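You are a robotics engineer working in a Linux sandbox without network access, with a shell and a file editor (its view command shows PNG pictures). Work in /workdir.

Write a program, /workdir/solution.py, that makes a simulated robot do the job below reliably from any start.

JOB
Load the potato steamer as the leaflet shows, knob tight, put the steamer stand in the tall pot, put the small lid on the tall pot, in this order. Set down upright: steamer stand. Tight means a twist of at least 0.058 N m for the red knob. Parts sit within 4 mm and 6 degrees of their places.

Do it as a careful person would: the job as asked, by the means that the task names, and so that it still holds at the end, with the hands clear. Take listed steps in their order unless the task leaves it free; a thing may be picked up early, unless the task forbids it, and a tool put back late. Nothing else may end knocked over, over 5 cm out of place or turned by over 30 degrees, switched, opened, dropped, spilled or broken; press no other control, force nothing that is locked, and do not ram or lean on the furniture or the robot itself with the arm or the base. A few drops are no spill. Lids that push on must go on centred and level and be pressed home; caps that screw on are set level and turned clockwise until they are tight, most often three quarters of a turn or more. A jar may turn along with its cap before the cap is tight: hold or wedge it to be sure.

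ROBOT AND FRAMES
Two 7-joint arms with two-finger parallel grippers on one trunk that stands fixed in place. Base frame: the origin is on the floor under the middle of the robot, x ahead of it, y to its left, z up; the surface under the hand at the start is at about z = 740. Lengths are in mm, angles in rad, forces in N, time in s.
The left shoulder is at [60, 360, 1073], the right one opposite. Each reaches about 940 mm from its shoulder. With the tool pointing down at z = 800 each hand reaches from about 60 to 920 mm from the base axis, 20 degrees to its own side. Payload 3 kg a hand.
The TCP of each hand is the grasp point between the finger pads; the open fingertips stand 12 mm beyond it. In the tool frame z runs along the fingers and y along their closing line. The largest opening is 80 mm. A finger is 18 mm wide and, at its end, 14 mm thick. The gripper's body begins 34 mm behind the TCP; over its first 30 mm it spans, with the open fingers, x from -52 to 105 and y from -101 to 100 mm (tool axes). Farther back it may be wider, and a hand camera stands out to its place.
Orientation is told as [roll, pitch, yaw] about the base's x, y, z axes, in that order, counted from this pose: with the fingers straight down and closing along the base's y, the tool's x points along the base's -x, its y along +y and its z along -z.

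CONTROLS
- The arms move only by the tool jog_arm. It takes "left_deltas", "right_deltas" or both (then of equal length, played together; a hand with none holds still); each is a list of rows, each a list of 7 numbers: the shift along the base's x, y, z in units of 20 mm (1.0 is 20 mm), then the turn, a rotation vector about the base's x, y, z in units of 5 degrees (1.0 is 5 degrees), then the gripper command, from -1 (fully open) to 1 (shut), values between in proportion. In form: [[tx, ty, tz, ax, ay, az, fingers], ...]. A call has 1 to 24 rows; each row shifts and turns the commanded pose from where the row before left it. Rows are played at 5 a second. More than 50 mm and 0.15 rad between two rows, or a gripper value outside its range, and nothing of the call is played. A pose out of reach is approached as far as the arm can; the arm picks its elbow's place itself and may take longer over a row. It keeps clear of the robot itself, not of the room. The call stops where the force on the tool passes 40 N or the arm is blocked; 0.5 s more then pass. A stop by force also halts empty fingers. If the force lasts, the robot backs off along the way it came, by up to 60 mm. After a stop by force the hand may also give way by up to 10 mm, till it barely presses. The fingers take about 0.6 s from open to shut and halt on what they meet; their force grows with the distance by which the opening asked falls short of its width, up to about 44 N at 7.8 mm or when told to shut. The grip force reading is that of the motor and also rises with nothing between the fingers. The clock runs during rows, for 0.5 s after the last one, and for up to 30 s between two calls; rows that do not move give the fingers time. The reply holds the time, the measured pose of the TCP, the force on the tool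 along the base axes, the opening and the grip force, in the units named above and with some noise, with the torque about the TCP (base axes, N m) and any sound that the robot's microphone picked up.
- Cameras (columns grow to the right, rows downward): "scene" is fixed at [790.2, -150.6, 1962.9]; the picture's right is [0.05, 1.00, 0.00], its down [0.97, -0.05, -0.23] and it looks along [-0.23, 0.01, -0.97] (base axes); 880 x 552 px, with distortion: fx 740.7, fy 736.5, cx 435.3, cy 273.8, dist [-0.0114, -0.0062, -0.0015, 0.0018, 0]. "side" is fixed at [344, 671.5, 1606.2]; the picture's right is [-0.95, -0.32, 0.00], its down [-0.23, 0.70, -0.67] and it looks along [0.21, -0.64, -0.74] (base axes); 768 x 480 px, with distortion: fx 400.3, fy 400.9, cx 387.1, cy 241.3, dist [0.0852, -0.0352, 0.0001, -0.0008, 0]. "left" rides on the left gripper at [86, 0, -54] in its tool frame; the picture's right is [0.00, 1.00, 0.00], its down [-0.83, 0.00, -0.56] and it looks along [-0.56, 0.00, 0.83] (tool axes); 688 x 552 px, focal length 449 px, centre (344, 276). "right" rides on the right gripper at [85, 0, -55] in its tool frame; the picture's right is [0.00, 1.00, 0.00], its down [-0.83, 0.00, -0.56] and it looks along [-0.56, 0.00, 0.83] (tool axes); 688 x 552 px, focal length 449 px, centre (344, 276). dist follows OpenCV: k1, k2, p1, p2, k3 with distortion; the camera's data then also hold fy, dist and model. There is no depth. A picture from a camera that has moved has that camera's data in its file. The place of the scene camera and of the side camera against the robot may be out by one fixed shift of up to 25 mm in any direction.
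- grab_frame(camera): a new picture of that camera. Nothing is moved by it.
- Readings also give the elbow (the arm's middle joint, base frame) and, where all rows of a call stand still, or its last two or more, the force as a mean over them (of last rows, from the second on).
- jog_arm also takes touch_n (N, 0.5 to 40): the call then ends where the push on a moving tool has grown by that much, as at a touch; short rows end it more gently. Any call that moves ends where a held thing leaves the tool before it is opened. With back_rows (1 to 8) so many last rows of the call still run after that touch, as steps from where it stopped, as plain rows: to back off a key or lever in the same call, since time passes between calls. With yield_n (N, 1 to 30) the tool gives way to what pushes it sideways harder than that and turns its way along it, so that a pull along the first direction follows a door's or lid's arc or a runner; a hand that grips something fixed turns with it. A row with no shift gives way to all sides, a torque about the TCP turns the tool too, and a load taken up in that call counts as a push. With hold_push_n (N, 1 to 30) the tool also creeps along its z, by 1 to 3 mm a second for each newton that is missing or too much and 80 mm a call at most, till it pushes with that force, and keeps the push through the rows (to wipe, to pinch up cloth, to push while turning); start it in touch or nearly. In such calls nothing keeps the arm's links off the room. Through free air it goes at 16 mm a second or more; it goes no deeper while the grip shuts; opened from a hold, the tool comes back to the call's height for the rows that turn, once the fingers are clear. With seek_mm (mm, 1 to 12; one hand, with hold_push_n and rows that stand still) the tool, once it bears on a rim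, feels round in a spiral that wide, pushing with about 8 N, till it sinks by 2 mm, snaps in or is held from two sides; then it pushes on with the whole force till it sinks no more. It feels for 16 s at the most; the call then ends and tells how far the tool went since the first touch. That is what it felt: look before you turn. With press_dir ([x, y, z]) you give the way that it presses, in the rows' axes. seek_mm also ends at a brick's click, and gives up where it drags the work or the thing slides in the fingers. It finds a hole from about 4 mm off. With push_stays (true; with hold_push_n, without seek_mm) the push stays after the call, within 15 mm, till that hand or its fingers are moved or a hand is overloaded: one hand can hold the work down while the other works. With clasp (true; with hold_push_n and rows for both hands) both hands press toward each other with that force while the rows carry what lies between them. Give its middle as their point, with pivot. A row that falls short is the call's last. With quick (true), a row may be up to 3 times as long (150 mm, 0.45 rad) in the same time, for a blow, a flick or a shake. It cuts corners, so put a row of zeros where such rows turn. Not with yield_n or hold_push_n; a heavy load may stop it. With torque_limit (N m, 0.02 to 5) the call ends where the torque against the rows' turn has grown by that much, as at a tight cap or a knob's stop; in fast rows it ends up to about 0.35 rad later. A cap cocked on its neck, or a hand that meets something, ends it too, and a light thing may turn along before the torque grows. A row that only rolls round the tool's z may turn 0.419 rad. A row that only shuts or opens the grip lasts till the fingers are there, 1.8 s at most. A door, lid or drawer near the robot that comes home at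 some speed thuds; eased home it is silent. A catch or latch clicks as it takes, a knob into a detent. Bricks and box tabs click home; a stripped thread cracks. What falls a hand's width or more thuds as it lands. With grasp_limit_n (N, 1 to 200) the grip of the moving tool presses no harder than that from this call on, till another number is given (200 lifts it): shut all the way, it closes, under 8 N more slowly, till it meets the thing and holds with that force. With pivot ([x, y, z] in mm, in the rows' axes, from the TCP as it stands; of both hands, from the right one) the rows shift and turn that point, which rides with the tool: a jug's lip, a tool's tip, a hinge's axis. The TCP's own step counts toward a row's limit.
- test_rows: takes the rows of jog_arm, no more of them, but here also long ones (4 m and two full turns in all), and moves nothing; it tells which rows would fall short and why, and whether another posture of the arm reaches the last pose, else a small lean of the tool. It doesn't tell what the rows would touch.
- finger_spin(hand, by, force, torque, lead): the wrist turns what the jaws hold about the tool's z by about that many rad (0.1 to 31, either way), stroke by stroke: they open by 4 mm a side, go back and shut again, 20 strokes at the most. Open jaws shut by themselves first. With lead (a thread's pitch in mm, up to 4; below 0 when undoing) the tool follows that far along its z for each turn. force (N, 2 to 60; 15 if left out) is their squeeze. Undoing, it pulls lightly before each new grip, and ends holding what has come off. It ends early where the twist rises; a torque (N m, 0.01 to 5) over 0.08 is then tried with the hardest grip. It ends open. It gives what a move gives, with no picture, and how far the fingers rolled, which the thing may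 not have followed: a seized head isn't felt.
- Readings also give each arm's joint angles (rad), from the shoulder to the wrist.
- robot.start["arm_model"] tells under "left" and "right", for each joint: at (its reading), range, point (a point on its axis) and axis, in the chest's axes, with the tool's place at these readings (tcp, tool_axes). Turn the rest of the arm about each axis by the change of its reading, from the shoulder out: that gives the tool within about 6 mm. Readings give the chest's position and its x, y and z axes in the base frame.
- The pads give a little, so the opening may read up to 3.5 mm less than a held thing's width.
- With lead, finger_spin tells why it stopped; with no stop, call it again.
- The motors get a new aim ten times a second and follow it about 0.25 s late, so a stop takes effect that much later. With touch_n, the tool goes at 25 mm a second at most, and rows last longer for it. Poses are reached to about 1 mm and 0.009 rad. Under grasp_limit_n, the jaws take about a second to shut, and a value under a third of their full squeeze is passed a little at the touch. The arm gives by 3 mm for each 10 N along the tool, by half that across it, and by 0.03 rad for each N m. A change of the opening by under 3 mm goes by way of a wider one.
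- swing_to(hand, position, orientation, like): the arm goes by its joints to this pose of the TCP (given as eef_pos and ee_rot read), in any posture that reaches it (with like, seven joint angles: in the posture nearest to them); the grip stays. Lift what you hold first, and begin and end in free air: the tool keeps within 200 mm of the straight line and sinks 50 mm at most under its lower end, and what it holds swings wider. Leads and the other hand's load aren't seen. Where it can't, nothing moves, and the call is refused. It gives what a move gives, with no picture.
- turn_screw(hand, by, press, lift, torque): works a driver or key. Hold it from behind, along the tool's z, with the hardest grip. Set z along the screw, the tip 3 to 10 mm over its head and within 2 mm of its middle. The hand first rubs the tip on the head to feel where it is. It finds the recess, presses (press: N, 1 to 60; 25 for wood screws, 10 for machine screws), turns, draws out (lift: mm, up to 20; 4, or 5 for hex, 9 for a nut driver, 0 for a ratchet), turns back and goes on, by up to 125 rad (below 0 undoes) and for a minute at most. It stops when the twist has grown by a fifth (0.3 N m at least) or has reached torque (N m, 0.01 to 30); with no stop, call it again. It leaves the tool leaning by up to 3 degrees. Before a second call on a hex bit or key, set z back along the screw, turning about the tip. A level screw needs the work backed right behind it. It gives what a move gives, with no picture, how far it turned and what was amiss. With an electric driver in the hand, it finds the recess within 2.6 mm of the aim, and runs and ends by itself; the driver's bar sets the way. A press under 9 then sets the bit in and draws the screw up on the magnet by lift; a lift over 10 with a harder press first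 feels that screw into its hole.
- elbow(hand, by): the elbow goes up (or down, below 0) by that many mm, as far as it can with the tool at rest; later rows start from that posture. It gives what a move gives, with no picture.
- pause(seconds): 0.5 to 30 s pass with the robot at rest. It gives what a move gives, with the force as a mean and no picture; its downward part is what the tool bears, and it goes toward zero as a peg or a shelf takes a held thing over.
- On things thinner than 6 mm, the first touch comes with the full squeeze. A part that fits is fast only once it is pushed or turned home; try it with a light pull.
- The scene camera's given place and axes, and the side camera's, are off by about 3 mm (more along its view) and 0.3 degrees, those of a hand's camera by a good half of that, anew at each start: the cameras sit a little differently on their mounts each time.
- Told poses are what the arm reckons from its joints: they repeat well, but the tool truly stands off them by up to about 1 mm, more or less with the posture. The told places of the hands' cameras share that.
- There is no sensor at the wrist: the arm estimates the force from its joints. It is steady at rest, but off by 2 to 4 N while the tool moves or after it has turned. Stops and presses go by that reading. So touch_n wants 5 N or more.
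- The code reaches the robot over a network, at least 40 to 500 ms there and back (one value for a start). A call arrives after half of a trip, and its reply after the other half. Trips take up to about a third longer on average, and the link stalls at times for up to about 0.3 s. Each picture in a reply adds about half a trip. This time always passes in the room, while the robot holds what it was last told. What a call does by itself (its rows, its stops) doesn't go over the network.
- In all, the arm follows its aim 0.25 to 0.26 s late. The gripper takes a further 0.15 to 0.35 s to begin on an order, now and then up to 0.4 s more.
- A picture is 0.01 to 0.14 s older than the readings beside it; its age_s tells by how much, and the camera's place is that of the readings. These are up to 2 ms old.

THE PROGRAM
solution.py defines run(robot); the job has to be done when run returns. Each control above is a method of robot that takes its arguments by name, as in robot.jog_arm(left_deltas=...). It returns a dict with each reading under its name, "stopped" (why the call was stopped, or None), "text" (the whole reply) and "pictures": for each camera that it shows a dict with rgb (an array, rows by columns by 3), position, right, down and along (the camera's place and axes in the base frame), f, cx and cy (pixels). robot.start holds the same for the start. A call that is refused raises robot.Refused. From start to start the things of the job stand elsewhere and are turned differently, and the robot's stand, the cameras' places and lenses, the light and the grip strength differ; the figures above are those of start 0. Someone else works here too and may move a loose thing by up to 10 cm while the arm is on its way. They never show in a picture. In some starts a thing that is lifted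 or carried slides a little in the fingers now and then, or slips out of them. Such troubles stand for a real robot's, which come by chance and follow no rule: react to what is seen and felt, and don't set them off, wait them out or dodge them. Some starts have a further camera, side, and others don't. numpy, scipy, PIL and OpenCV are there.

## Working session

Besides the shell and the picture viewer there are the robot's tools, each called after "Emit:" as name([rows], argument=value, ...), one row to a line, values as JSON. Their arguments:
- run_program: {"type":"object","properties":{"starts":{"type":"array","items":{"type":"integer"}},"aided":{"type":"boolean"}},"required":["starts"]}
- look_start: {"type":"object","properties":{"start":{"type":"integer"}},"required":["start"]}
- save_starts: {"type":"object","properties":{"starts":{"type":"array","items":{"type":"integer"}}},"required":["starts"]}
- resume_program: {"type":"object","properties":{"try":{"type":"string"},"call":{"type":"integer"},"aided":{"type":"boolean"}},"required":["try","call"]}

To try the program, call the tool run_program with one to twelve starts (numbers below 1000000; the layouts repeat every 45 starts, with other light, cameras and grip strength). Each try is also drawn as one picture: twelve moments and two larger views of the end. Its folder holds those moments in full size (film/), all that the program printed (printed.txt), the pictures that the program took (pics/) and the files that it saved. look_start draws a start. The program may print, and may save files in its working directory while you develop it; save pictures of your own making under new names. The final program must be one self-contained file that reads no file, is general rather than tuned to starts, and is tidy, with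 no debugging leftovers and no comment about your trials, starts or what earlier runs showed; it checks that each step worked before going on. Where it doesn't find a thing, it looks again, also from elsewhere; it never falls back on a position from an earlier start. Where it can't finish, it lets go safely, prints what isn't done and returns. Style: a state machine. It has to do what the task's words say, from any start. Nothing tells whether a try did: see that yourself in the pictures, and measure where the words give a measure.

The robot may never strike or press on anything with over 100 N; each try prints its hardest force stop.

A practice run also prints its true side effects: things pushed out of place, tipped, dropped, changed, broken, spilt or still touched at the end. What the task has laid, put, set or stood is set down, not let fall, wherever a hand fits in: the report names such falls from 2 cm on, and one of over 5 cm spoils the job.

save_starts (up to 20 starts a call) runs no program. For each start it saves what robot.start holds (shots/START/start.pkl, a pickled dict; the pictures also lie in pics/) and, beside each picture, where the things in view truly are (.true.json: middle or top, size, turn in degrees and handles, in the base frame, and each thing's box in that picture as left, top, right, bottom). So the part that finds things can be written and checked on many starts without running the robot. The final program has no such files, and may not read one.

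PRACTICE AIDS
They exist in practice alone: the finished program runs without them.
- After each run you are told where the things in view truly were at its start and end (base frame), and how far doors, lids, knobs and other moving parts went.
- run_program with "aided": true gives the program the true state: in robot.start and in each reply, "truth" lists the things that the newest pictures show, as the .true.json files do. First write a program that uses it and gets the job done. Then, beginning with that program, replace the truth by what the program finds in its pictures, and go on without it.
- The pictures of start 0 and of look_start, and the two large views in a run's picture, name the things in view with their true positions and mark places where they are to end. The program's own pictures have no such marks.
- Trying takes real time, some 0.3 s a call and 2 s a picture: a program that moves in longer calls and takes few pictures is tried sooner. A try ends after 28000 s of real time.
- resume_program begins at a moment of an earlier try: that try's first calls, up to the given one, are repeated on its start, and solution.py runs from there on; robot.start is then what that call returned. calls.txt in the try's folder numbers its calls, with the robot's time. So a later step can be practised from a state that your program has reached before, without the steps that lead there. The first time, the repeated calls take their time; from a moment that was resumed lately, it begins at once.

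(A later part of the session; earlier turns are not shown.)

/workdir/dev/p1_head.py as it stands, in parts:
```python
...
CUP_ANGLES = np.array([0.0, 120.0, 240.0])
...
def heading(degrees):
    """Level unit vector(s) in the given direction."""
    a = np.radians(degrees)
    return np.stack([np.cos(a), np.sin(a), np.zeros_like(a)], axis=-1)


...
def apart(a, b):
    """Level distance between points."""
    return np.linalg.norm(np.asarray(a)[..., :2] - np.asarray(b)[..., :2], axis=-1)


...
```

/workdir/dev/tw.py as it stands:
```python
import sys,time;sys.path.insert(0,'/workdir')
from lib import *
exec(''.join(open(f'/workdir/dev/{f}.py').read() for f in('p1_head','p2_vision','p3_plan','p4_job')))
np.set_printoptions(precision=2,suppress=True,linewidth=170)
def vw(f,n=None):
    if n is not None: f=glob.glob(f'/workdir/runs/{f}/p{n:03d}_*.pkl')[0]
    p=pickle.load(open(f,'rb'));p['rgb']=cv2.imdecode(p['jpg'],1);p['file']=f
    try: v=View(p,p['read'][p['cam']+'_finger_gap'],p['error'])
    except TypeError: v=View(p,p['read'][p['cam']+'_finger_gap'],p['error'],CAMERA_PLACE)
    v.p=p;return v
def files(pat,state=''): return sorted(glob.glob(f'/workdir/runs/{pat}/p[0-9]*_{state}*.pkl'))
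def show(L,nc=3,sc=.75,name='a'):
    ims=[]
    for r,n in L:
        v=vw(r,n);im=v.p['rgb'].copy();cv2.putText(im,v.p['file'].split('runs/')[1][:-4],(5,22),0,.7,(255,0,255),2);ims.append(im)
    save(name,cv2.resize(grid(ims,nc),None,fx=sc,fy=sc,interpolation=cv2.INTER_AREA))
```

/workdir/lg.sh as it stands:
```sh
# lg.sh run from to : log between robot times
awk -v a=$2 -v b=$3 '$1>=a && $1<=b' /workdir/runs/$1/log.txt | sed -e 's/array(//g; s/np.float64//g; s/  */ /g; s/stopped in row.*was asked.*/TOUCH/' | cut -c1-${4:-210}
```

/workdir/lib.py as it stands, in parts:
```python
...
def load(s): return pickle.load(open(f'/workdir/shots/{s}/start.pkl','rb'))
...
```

View /workdir/v/a.png

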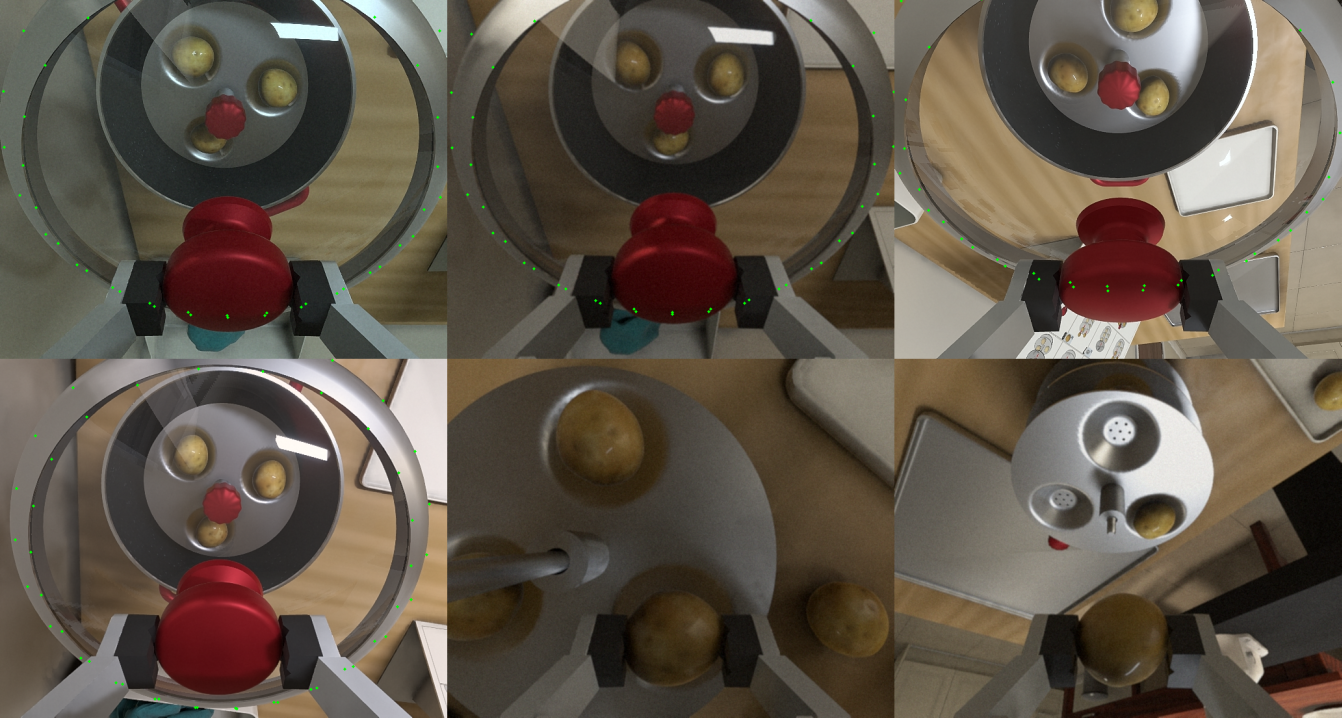

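```bash
cd /workdir && cat > dev/t11.py <<'E'
exec(open('/workdir/dev/tw.py').read())
def ld(f): return pickle.load(open(f,'rb'))
def state(T):
    S=[t for t in T if 'stand' in t['name']]
    if not S: return
    S=S[0];P=sorted([t for t in T if 'plate' in t['name'] and apart(t['centre'],S['centre'])<5],key=lambda t:t['centre'][2]);o=[]
    for p in P:
        cups=np.array(p['centre'])+43*heading(p['yaw']+90+CUP_ANGLES)
        o.append(f"{p['yaw']%120:.0f}:"+','.join(f"{apart(cups,t['centre']).min():.1f}" for t in T if 'scrub' in t['name'] and apart(t['centre'],S['centre'])<70 and abs(t['centre'][2]-p['centre'][2]+4)<12))
    return f"S{S['yaw']%120:.0f} "+' '.join(o)
if __name__=='__main__':
  for run in sys.argv[1:]:
    last=''
    for f in files(run):
        st=f.split('/')[-1][5:-4]
        if st!=last and st in('TAKE_KNOB','TAKE_STAND','TAKE_LID'): print(run,st[5:],state(ld(f)['truth']))
        last=st
E
python3 dev/t11.py 013_start{2,3,5,9,10,26}; grep -c "== CENTRE" runs/013_*/log.txt; grep -h -B1 -A12 "== CENTRE" runs/013_start{2,3,5}/log.txt | grep "cups\|CENTRE" | sed -e 's/array(//g; s/  */ /g; s/(\[[^]]*\]), //g' | cut -c1-120 | head -24
```

```text
013_start3 KNOB S34 91:0.2,1.9,1.6 92:1.1,1.1,1.5 92:0.5,1.9,2.2
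013_start5 KNOB S31 87:1.1,1.6,2.4 88:0.5,0.5,3.4 92:0.8,1.5,1.0
013_start5 STAND S42 98:2.2,2.6,3.3 99:1.4,3.0,1.6 103:0.8,0.6,2.9
013_start5 LID S82 17:3.0,2.3,3.1 19:1.2,3.0,1.0 23:0.4,0.6,2.3
013_start9 KNOB S29 90:2.0,2.7,1.8 90:0.9,1.7,2.0 91:2.2,1.0,1.4
013_start9 STAND S83 24:2.6,4.1,1.2 24:2.9,2.8,2.3 25:2.1,2.3,2.2
013_start9 LID S83 24:2.6,3.6,1.2 24:2.9,2.8,2.3 25:2.1,2.3,2.2
013_start10 KNOB S77 90:0.0,0.6,0.9 89:0.4,1.2,1.0 89:1.2,1.0,0.9
013_start10 STAND S119 12:2.3,2.5,2.2 10:1.0,2.4,1.7 10:1.2,2.3,3.4
013_start10 LID S119 12:2.3,2.5,2.1 10:0.4,2.5,3.1 10:2.0,2.3,3.4
013_start26 KNOB S30 91:1.6,0.6,0.9 91:1.2,1.6,0.8 93:0.9,0.4,2.3
013_start26 STAND S80 21:3.9,3.3,1.8 21:2.5,2.3,1.0 23:2.3,1.7,3.4
013_start26 LID S80 21:3.9,3.3,1.8 22:2.4,1.9,1.1 23:2.3,1.9,3.4
runs/013_start10/log.txt:2
runs/013_start2/log.txt:2
runs/013_start26/log.txt:2
runs/013_start27/log.txt:0
runs/013_start3/log.txt:0
runs/013_start5/log.txt:2
runs/013_start7/log.txt:0
runs/013_start9/log.txt:1
 174.8 cups [[1.8, 0.8]), 0.87), [-0.2, 2.9]), 0.79), [-0.5, -0.6]), 0.86)]
 174.8 == CENTRE_POTATO (1, 6, False, False)
 188.0 cups [[1.5, 1. ]), 0.85), [-0.7, -0.5]), 0.78), [ 0. , -0.6]), 0.84)]
 527.5 cups [[-0.4, 3. ]), 0.84), [-0.6, -0.1]), 0.86), [ 0.1, -0.2]), 0.87)]
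 527.5 == CENTRE_POTATO (3, 0, False, False)
 641.9 cups [[-1.7, 0.8]), 0.86), [ 2.3, -0.8]), 0.77), [3.8, 0.1]), 0.63)]
 641.9 == CENTRE_POTATO (3, 0, True, False)
 662.7 cups [[-0.8, 0.6]), 0.79), [ 1.9, -0. ]), 0.84), [ 2.7, -0.8]), 0.82)]
 662.7 == CENTRE_POTATO (3, 0, True, False)
 678.9 cups [[-0.5, 0.4]), 0.77), [1.7, 0.2]), 0.85), [ 0.3, -0.9]), 0.81)]
```

```bash
cd /workdir && cat > dev/t12.py <<'E'
import sys;sys.path.insert(0,'/workdir/dev')
from t11 import *
for run in sys.argv[1:]:
    last=''
    for f in files(run,'SET_KNOB')+files(run,'TIGHTEN'):
        T=ld(f)['truth'];s=state(T)
        if s!=last: print(run[4:],f.split('/')[-1][:8],s,[t['tilt'] for t in T if 'scrub' in t['name']])
        last=s
E
python3 dev/t12.py 013_start{9,10,26} | awk '{k=$1; if(k!=p){n=0;if(l)print l2"\n"l}; n++; if(n<=2)print; l2=l;l=$0; p=k} END{print l2"\n"l}'; sh lg.sh 013_start10 436 470 150 | grep " F "
```

```text
start9 p078_SET S29 90:2.0,2.7,1.8 90:0.9,1.7,2.0 91:2.2,1.0,1.4 [0, 1, 0, 0, 0, 0, 0, 0, 0]
start9 p079_TIG S22 83:2.1,4.2,1.4 83:1.4,3.7,1.9 84:1.8,2.8,2.8 [0, 14, 10, 0, 0, 21, 19, 0, 21]
start9 p085_TIG S2 63:2.4,4.0,1.1 63:3.8,3.1,2.7 64:2.1,2.2,2.8 [10, 15, 13, 0, 18, 22, 20, 15, 23]
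start9 p086_TIG S83 24:2.6,3.6,1.2 24:2.9,3.1,2.3 25:2.1,2.3,2.2 [15, 16, 15, 0, 22, 22, 25, 15, 25]
start10 p059_SET S77 90:0.0,0.6,0.9 89:0.4,1.2,1.0 89:1.2,1.0,0.9 [0, 0, 0, 0, 0, 0, 0, 0, 0]
start10 p060_TIG S54 67:2.6,0.7,1.8 65:2.5,1.4,3.1 65:1.8,3.0,2.9 [9, 0, 13, 23, 4, 0, 0, 0, 12]
start10 p065_TIG S42 55:2.8,2.7,1.2 54:0.5,3.4,2.3 54:1.5,2.2,4.2 [0, 0, 15, 24, 2, 11, 15, 0, 12]
start10 p067_TIG S119 12:3.2,1.6,2.1 10:1.0,2.4,1.7 10:1.2,2.3,3.4 [0, 0, 14, 24, 2, 12, 15, 0, 13]
start26 p058_SET S30 91:1.6,0.6,0.9 91:1.2,1.6,0.8 93:0.9,0.4,2.3 [0, 0, 0, 0, 0, 0, 0, 0, 0]
start26 p059_TIG S25 86:2.0,1.2,1.2 87:2.3,1.0,0.8 88:1.8,1.2,2.0 [0, 0, 0, 0, 0, 0, 0, 0, 0]
start26 p065_TIG S2 64:3.9,3.8,3.7 64:3.1,2.8,0.7 65:1.8,0.8,2.7 [19, 0, 18, 12, 0, 15, 14, 0, 22]
start26 p066_TIG S80 21:3.9,3.3,1.6 21:2.5,2.3,1.0 23:2.3,1.7,3.4 [23, 0, 18, 13, 0, 17, 0, 2, 23]
 436.1 move l 1 [498.7 45.6 924.9 -0.3 0. 60.2] F [-0.1, 0.4, 0.1] -0.03 gap 29.1 20.3 [ -1 13 36 129 -12 41 104] 
 437.7 feel l 10 [499.1 46.1 921.7 -0.3 0. 60.2] F [0.1, 0.4, 0.5] 0.0 gap 29.1 20.3 [ -1 13 36 129 -12 41 104] TOUCH
 438.7 move l 1 [495.4 45.2 930.3 0.5 0. 60.2] F [-0.1, 0.1, 0.8] -0.04 gap 29.1 19.9 [ -1 12 37 129 -10 43 103] 
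 439.7 move l 1 [494.8 45.1 925.2 -0.3 0.1 60.2] F [-0.3, -0.5, 1.6] 0.03 gap 29.1 20.6 [ -1 12 36 129 -11 41 104] 
 441.4 feel l 10 [494.5 45. 921.6 -0.3 0.1 60.2] F [-0.6, -0.2, 0.1] -0.02 gap 29.1 20.8 [ 0 13 36 129 -12 41 104] TOUCH
 442.4 move l 1 [495.7 42.6 930.4 -0.3 0. 60.2] F [0.5, 1.4, -1.9] -0.11 gap 29.1 20.1 [ 0 12 37 129 -11 42 104] 
 443.4 move l 1 [495.2 42.1 924.9 0.4 0. 60.2] F [-0.9, 1.2, -2.2] -0.04 gap 29.1 19.6 [ 0 13 36 128 -11 42 104] 
 445.6 feel l 10 [494.7 42.4 914.7 0.3 0.1 60.2] F [-0.4, 0.4, 1.8] -0.17 gap 29.1 19.5 [ 1 14 36 129 -12 41 105] TOUCH
 448.8 turn_knob l 12 [ 495.5 41.2 915.7 0.1 0. -221.8] F [2.5, -2.2, 15.9] 0.19 gap 29.1 20.0 [ -37 43 77 125 -53 57 -151] 
 450.6 let_go l 3 [ 495.4 42.2 913.8 0.1 0. -221.8] F [2.4, -0.3, 13.5] 0.23 gap 45.9 0.0 [ -37 44 77 125 -53 57 -150] 
 454.0 grip_knob_anew l 13 [495.4 42.2 911.2 0.1 -0.1 61. ] F [1.5, -0.2, 0.7] -0.16 gap 45.9 0.2 [ 3 14 33 129 -12 40 106] 
 455.6 grip l 2 [495.4 41.9 911.2 0.1 -0.1 60.5] F [3.0, -1.0, 1.1] -0.07 gap 29.4 20.0 [ 3 14 33 129 -12 40 105] 
 458.8 turn_knob l 12 [ 495.3 43.3 911.3 0. 0.2 -221.7] F [0.9, 3.3, 16.3] 0.03 gap 29.4 20.0 [ -37 44 77 125 -54 56 -150] 
 461.0 let_go l 3 [ 495.5 43.4 911.2 0.1 0.3 -221.8] F [1.4, 0.4, 11.8] 0.1 gap 46.2 0.1 [ -37 44 77 125 -54 56 -150] 
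 464.4 grip_knob_anew l 13 [494.9 42.3 908.5 0.1 -0.1 61.1] F [0.8, -0.1, 0.9] -0.2 gap 46.2 0.1 [ 4 14 32 129 -12 39 106] 
 466.2 grip l 2 [495.2 42.3 908.5 0.1 -0.1 60.6] F [1.9, -0.7, 0.2] -0.24 gap 29.4 19.5 [ 4 14 32 129 -12 39 105] 
 469.4 turn_knob l 12 [ 496. 41.4 908.6 -0.1 0.1 -221.6] F [2.7, -2.0, 13.0] 0.18 gap 29.4 20.3 [ -36 44 76 125 -54 56 -150] 
```

```bash
cd /workdir && ls dev && wc -l dev/p*.py && cat mk.sh && cat dev/p1_head.py
```

```text
base.py
cal1.py
cal2.py
e1.py
e2.py
e3.py
e4.py
e5.py
e6.py
p1_head.py
p2_vision.py
p3_plan.py
p4_job.py
p9_debug.py
t1.py
t10.py
t11.py
t12.py
t2.py
t3.py
t4.py
t5.py
t6.py
t7.py
t8.py
t9.py
tv.py
tw.py
  100 dev/p1_head.py
  421 dev/p2_vision.py
  344 dev/p3_plan.py
  681 dev/p4_job.py
  111 dev/p9_debug.py
 1657 total
cd /workdir; cat dev/p1_head.py dev/p2_vision.py dev/p3_plan.py dev/p4_job.py "$@" > solution.py; python3 -m py_compile solution.py && wc -l solution.py
"""Load the potato steamer, put it in the tall pot and put the lid on.

A state machine (class Job) runs the steps. Everything is found with the two hand
cameras (View and the find_* functions), and each grasp is chosen from many hand
attitudes by reach and by clearance (the plan_* functions).
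Lengths are in mm and angles in degrees, in the robot's base frame.
"""
from collections import Counter
from dataclasses import dataclass, field, replace
from enum import Enum
from functools import lru_cache
from itertools import product

import cv2
import numpy as np
from scipy import ndimage
from scipy.optimize import least_squares
from scipy.spatial.transform import Rotation

HANDS = ("left", "right")
UP = np.array([0.0, 0.0, 1.0])

# Sizes of the things; heights count from a thing's foot.
TABLE_Z = 740.0
TRAY_FLOOR, TRAY_RIM = 4.0, 12.0
BOSS_TOP, ROD_TOP = 20.0, 159.0
PLATE_RADIUS, PLATE_DISC, HUB_TOP, HUB_WIDTH = 72.5, 13.5, 42.0, 18.0
CUP_CIRCLE, CUP_RADIUS, CUP_SEAT = 43.0, 24.0, 16.5
POTATO_RADIUS, POTATO_MIDDLE = 15.5, 14.0
KNOB_WIDTH, KNOB_MIDDLE, KNOB_OUTLINE_MIDDLE = 29.0, 16.0, 13.3
KNOB_TRAVEL, THREAD_PITCH, TIGHT_TORQUE = 6.0, 1.0, 0.058
POT_RADIUS, POT_FLOOR, POT_TOP = 94.0, 7.0, 168.0
HANDLE_REACH, HANDLE_HEIGHT = 126.0, 146.0
LID_RADIUS, LID_SINK, LID_KNOB_MIDDLE, LID_KNOB_WIDTH = 97.4, 6.0, 57.0, 39.0
TIERS = 3

# Level circles that show as edges: x, y, height, radius.
CUP_ANGLES = np.array([0.0, 120.0, 240.0])
CUP_RINGS = [(CUP_CIRCLE * np.cos(a), CUP_CIRCLE * np.sin(a), PLATE_DISC, CUP_RADIUS)
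             for a in np.radians(CUP_ANGLES)]
HUB_RINGS = [(0, 0, HUB_TOP, HUB_WIDTH / 2), (0, 0, HUB_TOP, 3.6)]
PLATE_RINGS = [(0, 0, PLATE_DISC, PLATE_RADIUS)] + CUP_RINGS
STAND_RINGS = [(0, 0, 2.5, 60.0)]
POT_RINGS = [(0, 0, POT_TOP, POT_RADIUS), (0, 0, POT_TOP, 91.0)]
LID_RINGS = [(0, 0, 4.5, LID_RADIUS), (0, 0, 13.5, 85.0)]

# The hand, in tool axes. Pad edges run clockwise round the dark pad as the camera
# sees it, with y counted from the pad's face.
CAMERA_PLACE = np.array([85.0, 0.0, -54.1])
CAMERA_AXES = np.array([[0, 1, 0], [-0.8272, 0, -0.5619], [-0.5619, 0, 0.8272]])
CAMERA_LEAN = 34.2
PAD_EDGES = np.array([
    [[8.7, -8.0, 11.0], [8.7, -0.5, 11.0]],
    [[-8.7, 0.1, 2.0], [-8.7, 0.1, -3.5]],
    [[-8.7, -0.5, -4.2], [-8.7, -7.7, -4.2]],
    [[-7.0, -8.25, -4.2], [7.0, -7.85, -4.6]],
    [[8.7, -9.25, -3.5], [8.7, -9.25, 9.5]],
])


def turn(axis, degrees):
    return Rotation.from_euler(axis, degrees, degrees=True).as_matrix()


def heading(degrees):
    """Level unit vector(s) in the given direction."""
    a = np.radians(degrees)
    return np.stack([np.cos(a), np.sin(a), np.zeros_like(a)], axis=-1)


def unit(vector):
    return vector / np.linalg.norm(vector, axis=-1, keepdims=True)


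def wrap(angle, period=360.0):
    return (angle + period / 2) % period - period / 2


def apart(a, b):
    """Level distance between points."""
    return np.linalg.norm(np.asarray(a)[..., :2] - np.asarray(b)[..., :2], axis=-1)


def at_height(point, z):
    return np.array([point[0], point[1], z], float)


def dot(a, b):
    return (a * b).sum(axis=-1, keepdims=True)


def tier_foot(tier):
    """Height of a plate's foot over the stand's foot; the lowest tier is 1."""
    return BOSS_TOP + (tier - 1) * HUB_TOP


class Setback(Exception):
    """A step did not go as it should have."""
```

```bash
cd /workdir && cat dev/p3_plan.py
```

```text
# -------------------------------------------------------------------- planning
# A pose is [x, y, z, roll, tilt, yaw]; its yaw runs on past half a turn, as the wrist does.
# An obstacle is an upright post: x, y, radius, top, and how far it is drawn out both ways along y.
# The hand is a set of balls: x, y, z, radius.

SIDE = {"left": 1, "right": -1}
SHOULDER = {hand: np.array([60.0, 360.0 * side, 1073.0]) for hand, side in SIDE.items()}
UPPER_ARM, FOREARM, FOREARM_KINK, WRIST_OFFSET, HAND_LENGTH = 326.6, 392.8, 12.1, 88.0, 207.0
SPIN_MIDDLE, SPIN_LIMIT = -45.0, 164.0
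WRIST_RADII = (60.0, 53.0, 60.0, 33.0)
YAWS = np.arange(-260, 261, 10)
WIDE_OPEN, FINGERTIP, FINGER_WIDTH = 80.0, 12.0, 18.0
BARRED = 100.0
FAR = 1e4

HAND_BALLS = np.array([
    *product((-10, 10), range(-90, 91, 12), (-44, -66, -90), [10]),
    *product((-42, -30), (-11, 0, 11), (-68, -85), [10]),
    *product((89, 105), (-5, 5), (-68, -82), [10]),
    *((x, y, 0.44 * x - 128, 8) for x in range(30, 86, 9) for y in (-5, 5)),
    *product([0], [0], (-140, -180), [46]),
], float)


def finger_balls(opening):
    """The room that the fingers sweep between this opening and a held thing."""
    return np.array([(x, side * y, z, 5.0)
                     for side, x, (z, back) in product((-1, 1), (-4, 4), ((7, 9), (-4, 12), (-16, 18), (-28, 24)))
                     for y in np.linspace(18, opening / 2 + back, 3)])


def tool_axes(poses):
    return turn("xyz", poses[..., 3:]) * (-1, 1, -1)


def pose_at(point, tilt, yaw, place_in_tool=(0, 0, 0)):
    """Pose(s) with the given attitude that have the point at a place in the tool's axes."""
    poses = np.stack(np.broadcast_arrays(*point, 0.0, tilt, yaw), axis=-1).astype(float)
    poses[..., :3] -= tool_axes(poses) @ place_in_tool
    return poses


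def raised(poses, by):
    return poses + (0, 0, by, 0, 0, 0)


def at_z(pose, z):
    return raised(pose, z - pose[2])


def bearing(hand, points):
    span = points[..., :3] - SHOULDER[hand]
    return np.degrees(np.arctan2(span[..., 1], span[..., 0]))


def excess(value, easy, limit):
    """A cost: nothing up to the easy value, 1 at the limit, barred beyond it."""
    share = np.maximum((value - easy) / (limit - easy), 0)
    return share ** 2 + BARRED * (share > 1)


def posture(hand, poses):
    """The arm's strain in each pose, with its elbow up, and the middles of its wrist's balls."""
    axes = tool_axes(poses)
    back, fingers = -axes[..., 0], axes[..., 2]
    root = poses[:, :3] - HAND_LENGTH * fingers
    forearm = heading(bearing(hand, root))
    for _ in range(6):
        across = unit(forearm - dot(forearm, fingers) * fingers)
        wrist = root - WRIST_OFFSET * across
        span = wrist - SHOULDER[hand]
        reach = np.linalg.norm(span, axis=1, keepdims=True)
        corner = np.arccos(np.clip((FOREARM ** 2 + reach ** 2 - UPPER_ARM ** 2) / (2 * FOREARM * reach), -1, 1))
        pitch = np.arcsin(span[:, 2:] / reach) - corner - np.radians(FOREARM_KINK)
        outward = heading(bearing(hand, wrist))
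        forearm = outward * np.cos(pitch) + UP * np.sin(pitch)
    hinge = unit(np.cross(forearm, fingers))
    bend = np.degrees(np.arccos(np.clip(dot(forearm, fingers), -1, 1)))
    roll = np.degrees(np.arccos(np.clip(dot(hinge, np.cross(UP, outward)), -1, 1)))
    about = poses[:, 5:] - bearing(hand, wrist)[:, None]
    spin = SIDE[hand] * (about + wrap(np.degrees(np.arctan2(dot(back, hinge), dot(back, across))) - about))
    strain = (excess(reach, 660, 712) + excess(reach, 310, 230) + excess(bend, 55, 18) + excess(bend, 140, 172)
              + excess(roll, 45, 105) + excess(abs(spin - SPIN_MIDDLE), SPIN_LIMIT - 45, SPIN_LIMIT - 10))
    bulge = wrist - SIDE[hand] * 75 * hinge
    return strain[:, 0], np.stack([wrist, bulge, wrist - 110 * forearm, bulge - 110 * forearm], axis=1)


def within_reach(hand, poses):
    """Poses in free air, shifted to or from the shoulder where the arm would be stretched or folded up."""
    span = posture(hand, np.atleast_2d(poses))[1][:, 0] - SHOULDER[hand]
    level = np.linalg.norm(span[:, :2], axis=1, keepdims=True)
    least, most = (np.sqrt(np.maximum(reach ** 2 - span[:, 2:] ** 2, 0)) for reach in (250, 700))
    shift = span[:, :2] * (np.clip(level, least, most) / level - 1)
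    return poses + np.pad(shift, ((0, 0), (0, 4))).reshape(poses.shape)


def crowding(middles, radii, posts):
    """For each post and pose: 0 if all balls are well clear of it, 1 at a touch, more inside."""
    shares = [np.zeros(len(middles))]
    for x, y, radius, top, stretch in posts:
        beside = np.maximum(np.hypot(middles[..., 0] - x, np.maximum(abs(middles[..., 1] - y) - stretch, 0)) - radius, 0)
        gap = np.hypot(beside, np.maximum(middles[..., 2] - top, 0)) - radii
        shares.append(np.maximum(1 - gap / (4 + 0.8 * radii), 0).max(axis=1))
    return np.array(shares)


def pose_costs(hand, poses, posts, opening=WIDE_OPEN, rims=()):
    """What each pose costs in strain and in nearness to obstacles."""
    cost, wrist = posture(hand, poses)
    usable = cost < BARRED
    if usable.any():
        balls = np.vstack([finger_balls(opening), HAND_BALLS])
        middles = poses[usable, None, :3] + balls[:, :3] @ tool_axes(poses[usable]).transpose(0, 2, 1)
        middles, radii = np.hstack([middles, wrist[usable]]), np.r_[balls[:, 3], WRIST_RADII]
        near = apart(posts[:, None], poses).min(axis=1) - posts[:, 2] - posts[:, 4] < 300
        cost[usable] += 3 * excess(crowding(middles, radii, posts[near]), 0, 1.1).sum(axis=0)
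        cost[usable] += 2 * crowding(middles, radii, rims).max(axis=0) ** 2
    return cost


@dataclass
class Spot:
    """Where the hand takes or leaves a thing.

    The point lies at a depth along the fingers, or under it if the fingertips would pass the floor.
    """
    point: np.ndarray
    depth: float
    opening: float
    posts: np.ndarray
    rims: np.ndarray = ()
    floor: float = 0.0

    def pose(self, tilt, yaw):
        tips = (FINGERTIP - self.depth, FINGER_WIDTH / 2) @ heading(abs(tilt))[:2]
        return raised(pose_at(self.point, tilt, yaw, (0, 0, self.depth)), max(self.floor + tips - self.point[2], 0))

    def costs(self, hand, tilt, yaws):
        poses = self.pose(tilt, yaws)
        return (pose_costs(hand, poses, self.posts, self.opening, self.rims) + posture(hand, raised(poses, 150))[0]
                + excess(-SIDE[hand] * self.point[1], 0, 260))


@dataclass
class Plan:
    cost: float
    hand: str
    take: np.ndarray
    leave: np.ndarray
    opening: float


def plan_transfer(source, target, tilts, starts, failed, twist=0.0, period=10):
    """The best hand and poses to take a thing and to leave it, turned by twist (mod period).

    tilts: the favourite first. starts: the present pose of each hand that may be used.
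    failed: plans that came to nothing; others like them are shunned.
    """
    turns = YAWS[None, :] - YAWS[:, None]
    turning = 0.002 * abs(turns + twist) + BARRED * (turns % period != 0)
    plans = []
    for (hand, start), tilt in product(starts.items(), tilts):
        stay = (apart(start, source.point) < 30) & (abs(start[4] - tilt) < 2) & (abs(start[5] - YAWS) < 2)
        taking = source.costs(hand, tilt, YAWS) + 0.001 * abs(YAWS - start[5]) - 0.4 * stay
        for plan in failed:
            if plan.hand == hand and plan.take[4] == tilt and apart(plan.take, source.point) < 15:
                taking += 3 * (abs(plan.take[5] - YAWS) < 25)
        total = taking[:, None] + target.costs(hand, tilt, YAWS + twist) + turning + 0.02 * abs(tilt - tilts[0])
        take, leave = np.unravel_index(np.argmin(total), total.shape)
        plans.append(Plan(total[take, leave], hand, source.pose(tilt, YAWS[take]),
                          target.pose(tilt, YAWS[leave] + twist), source.opening))
    return min(plans, key=lambda plan: plan.cost)


def plan_look(hand, yaw, point, distance, posts):
    """A pose of about that yaw whose camera looks steeply down at the point."""
    tilts, yaws = np.array(list(product((30, 20, 10, 0, -10), yaw + np.arange(-180, 181, 15)))).T
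    poses = pose_at(point, tilts, yaws, CAMERA_PLACE + distance * unit(CAMERA_AXES[2] - 0.07 * CAMERA_AXES[1]))
    return poses[np.argmin(pose_costs(hand, poses, posts) + 0.01 * abs(yaws - yaw) - 0.03 * tilts)]


def plan_way(hand, start, goal, height, posts):
    """Up, and across at a safe height to above the goal; with upright fingers between where that is easier."""
    first, last = at_z(start, max(height, start[2])), at_z(goal, max(height, goal[2]))
    count = int(max(np.linalg.norm((last - first)[:3]) / 40, np.linalg.norm((last - first)[3:]) / 7)) + 2
    direct = np.linspace(first, last, count)
    upright = direct.copy()
    upright[:, 4] = np.interp(np.linspace(0, 3, count), range(4), (first[4], 0, 0, last[4]))
    direct, upright = within_reach(hand, direct), within_reach(hand, upright)
    return upright if pose_costs(hand, direct, posts).mean() > pose_costs(hand, upright, posts).mean() + 0.3 else direct


class Scene:
    """What is known of the things on the table."""

    def __init__(self):
        self.stand = self.knob = self.pot = self.lid = None
        self.plates, self.potatoes, self.empty_cups = [], [], []
        self.tiers = 0
        self.back, self.middle, self.wall = 590.0, 0.0, -520.0

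    def widen(self):
        """The leaflet stands behind the farthest part, and the wall beyond the pot."""
        for things, room in (([self.stand], 150), (self.plates, 85), (self.potatoes + [self.knob], 30)):
            self.back = max([self.back] + [thing.place[0] + room for thing in things if thing])
        if self.stand and not self.middle:
            self.middle = self.stand.place[1]
        if self.pot:
            self.wall = min(self.wall, self.pot.place[1] - 140)

    def posts(self, *without, tiers=None):
        tiers = tiers or self.tiers
        stack = [(3, ROD_TOP), (HUB_WIDTH / 2, tier_foot(tiers + 1)), (PLATE_RADIUS, max(tier_foot(tiers) + 9, 3))]
        shapes = [
            ([self.stand], stack),
            (self.plates, [(PLATE_RADIUS, PLATE_DISC + 3), (HUB_WIDTH / 2, HUB_TOP)]),
            (self.potatoes + [self.knob], [(POTATO_RADIUS + 1, 12)]),
            ([self.pot], [(POT_RADIUS, POT_TOP)]),
            ([self.lid], [(LID_RADIUS, 12), (75, 30), (LID_KNOB_WIDTH / 2, LID_KNOB_MIDDLE + 6)]),
        ]
        posts = [(*thing.place[:2], radius, thing.place[2] + top, 0)
                 for things, shape in shapes for thing in things if thing and thing not in without
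                 for radius, top in shape]
        if self.pot:
            corners = self.pot.place + (HANDLE_REACH - 10) * heading(self.pot.yaw + np.array([-9, 9, 171, 189]))
            posts += [(x, y, 19, z + HANDLE_HEIGHT + 5, 0) for x, y, z in corners]
        posts += [(self.back + 15 + 0.64 * top, self.middle + 120, 15, TABLE_Z + top, 230) for top in range(10, 251, 40)]
        posts += [(500, self.wall - FAR, FAR, FAR, 0)]
        return np.array(posts)


# ---------------------------------------------------------------------- moving

TRAVEL_Z = 955.0
ELBOW_PLAY = np.radians(18)


class Arms:
    """Both arms, with their grippers and cameras."""

    def __init__(self, robot, scene):
        self.robot, self.scene = robot, scene
        self.readings = dict(robot.start)
        self.opening = dict.fromkeys(HANDS, WIDE_OPEN)
        self.held_width = dict.fromkeys(HANDS, 0.0)
        self.camera_error = dict.fromkeys(HANDS, np.zeros(6))

    def gap(self, hand):
        return self.readings[hand + "_finger_gap"]

    def pose(self, hand):
        pose = np.r_[self.readings[hand + "_eef_pos"], np.degrees(self.readings[hand + "_ee_rot"])]
        about = bearing(hand, pose) + SIDE[hand] * np.degrees(self.readings[hand + "_joint angles"][6])
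        pose[5] = about + wrap(pose[5] - about)
        return pose

    def look(self, hand):
        picture = self.robot.grab_frame(camera=hand)["pictures"][hand]
        return View(picture, self.gap(hand), self.camera_error[hand])

    def row(self, hand, shift=(0, 0, 0), spin=(0, 0, 0)):
        return np.r_[np.divide(shift, 20), np.divide(spin, 5), 1 - self.opening[hand] / 40].round(4).tolist()

    def rows(self, hand, way, stride=45.0):
        """Rows that lead through these poses, by at most a stride each."""
        rows, here = [], self.pose(hand)
        for goal in way:
            count = max(np.linalg.norm((goal - here)[:3]) / stride, np.linalg.norm((goal - here)[3:]) / 8)
            for there in np.linspace(here, goal, int(np.ceil(count - 1e-6)) + 1)[1:]:
                spin = Rotation.from_matrix(tool_axes(there) @ tool_axes(here).T).as_rotvec(degrees=True)
                rows.append(self.row(hand, (there - here)[:3], spin))
                here = there
        return rows

    def note(self, reply):
        """Take in the reply to a move. Tells whether a touch that was asked for ended it."""
        self.readings.update(reply)
        for hand in HANDS:
            if self.gap(hand) < 0.6 * self.held_width[hand] - 1:
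                self.held_width[hand] = 0.0
                raise Setback("the thing slipped out of the fingers")
        if reply["stopped"] and "as was asked" not in reply["stopped"]:
            raise Setback(reply["stopped"])
        if "out of reach" in reply["text"]:
            raise Setback("a pose is out of reach")
        return bool(reply["stopped"])

    def play(self, rows, **options):
        """Play rows, given for each hand. Tells whether a touch ended them."""
        count = max(map(len, rows.values()))
        rows = {hand: own + [self.row(hand)] * (count - len(own)) for hand, own in rows.items()}
        for first in range(0, count, 24):
            deltas = {hand + "_deltas": own[first:first + 24] for hand, own in rows.items()}
            if self.note(self.robot.jog_arm(**deltas, **options)):
                return True
        return False

    def move(self, ways, stride=45.0):
        """Lead each named hand through its poses, and make sure that it got there."""
        self.play({hand: self.rows(hand, way, stride) for hand, way in ways.items()})
        for hand, way in ways.items():
            miss = self.pose(hand) - way[-1]
            if np.linalg.norm(miss[:3]) > 12 or abs(miss[3:]).max() > 4:
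                raise Setback(f"the {hand} hand fell short of its pose")

    def straighten(self, hand):
        """The elbow drifts aside as the arm moves about; bring it back over the arm."""
        pose, joints = self.pose(hand), np.array(self.readings[hand + "_joint angles"])
        if abs(joints[2]) > ELBOW_PLAY:
            swing = -SIDE[hand] * np.radians(bearing(hand, posture(hand, pose[None])[1][0, 0]))
            joints[:3] = swing, joints[1] * np.cos(joints[0] - swing), 0
            self.note(self.robot.swing_to(hand=hand, position=pose[:3].tolist(), like=joints.tolist(),
                                          orientation=list(self.readings[hand + "_ee_rot"])))

    def travel(self, hand, goal, height=TRAVEL_Z, stride=45.0):
        here = self.pose(hand)
        if apart(here, goal) > 12 or abs(here - goal)[3:].max() > 6:
            self.move({hand: plan_way(hand, here, goal, height, self.scene.posts())}, stride)
            self.straighten(hand)
        if abs(self.pose(hand) - goal).max() > 2:
            self.move({hand: [goal]}, stride)

    def feel(self, hand, goal, force=8.0, stride=4.0):
        """Go slowly towards a pose until something is touched."""
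        return self.play({hand: self.rows(hand, [goal], stride)}, touch_n=force)

    def grip(self, hand, width, force=200.0):
        self.opening[hand] = 0.0
        self.play({hand: [self.row(hand)] * 2}, grasp_limit_n=force)
        if abs(self.gap(hand) - width) > 0.2 * width:
            raise Setback(f"the fingers shut to {self.gap(hand):.0f} mm, not {width:.0f} mm")
        self.held_width[hand] = width

    def let_go(self, hand, opening, height=0.0):
        """Open the fingers, at first only so far that they still guide the thing; then rise to a height."""
        rows, here = [], self.pose(hand)
        way = [raised(here, 30), within_reach(hand, at_z(here, max(height, here[2] + 30)))] if height else []
        if height and self.held_width[hand]:
            self.opening[hand] = self.gap(hand) + 3.3
            rows = [self.row(hand)] * 6
        self.opening[hand], self.held_width[hand] = opening, 0.0
        self.play({hand: rows + [self.row(hand)] * 3 + self.rows(hand, way)})
```

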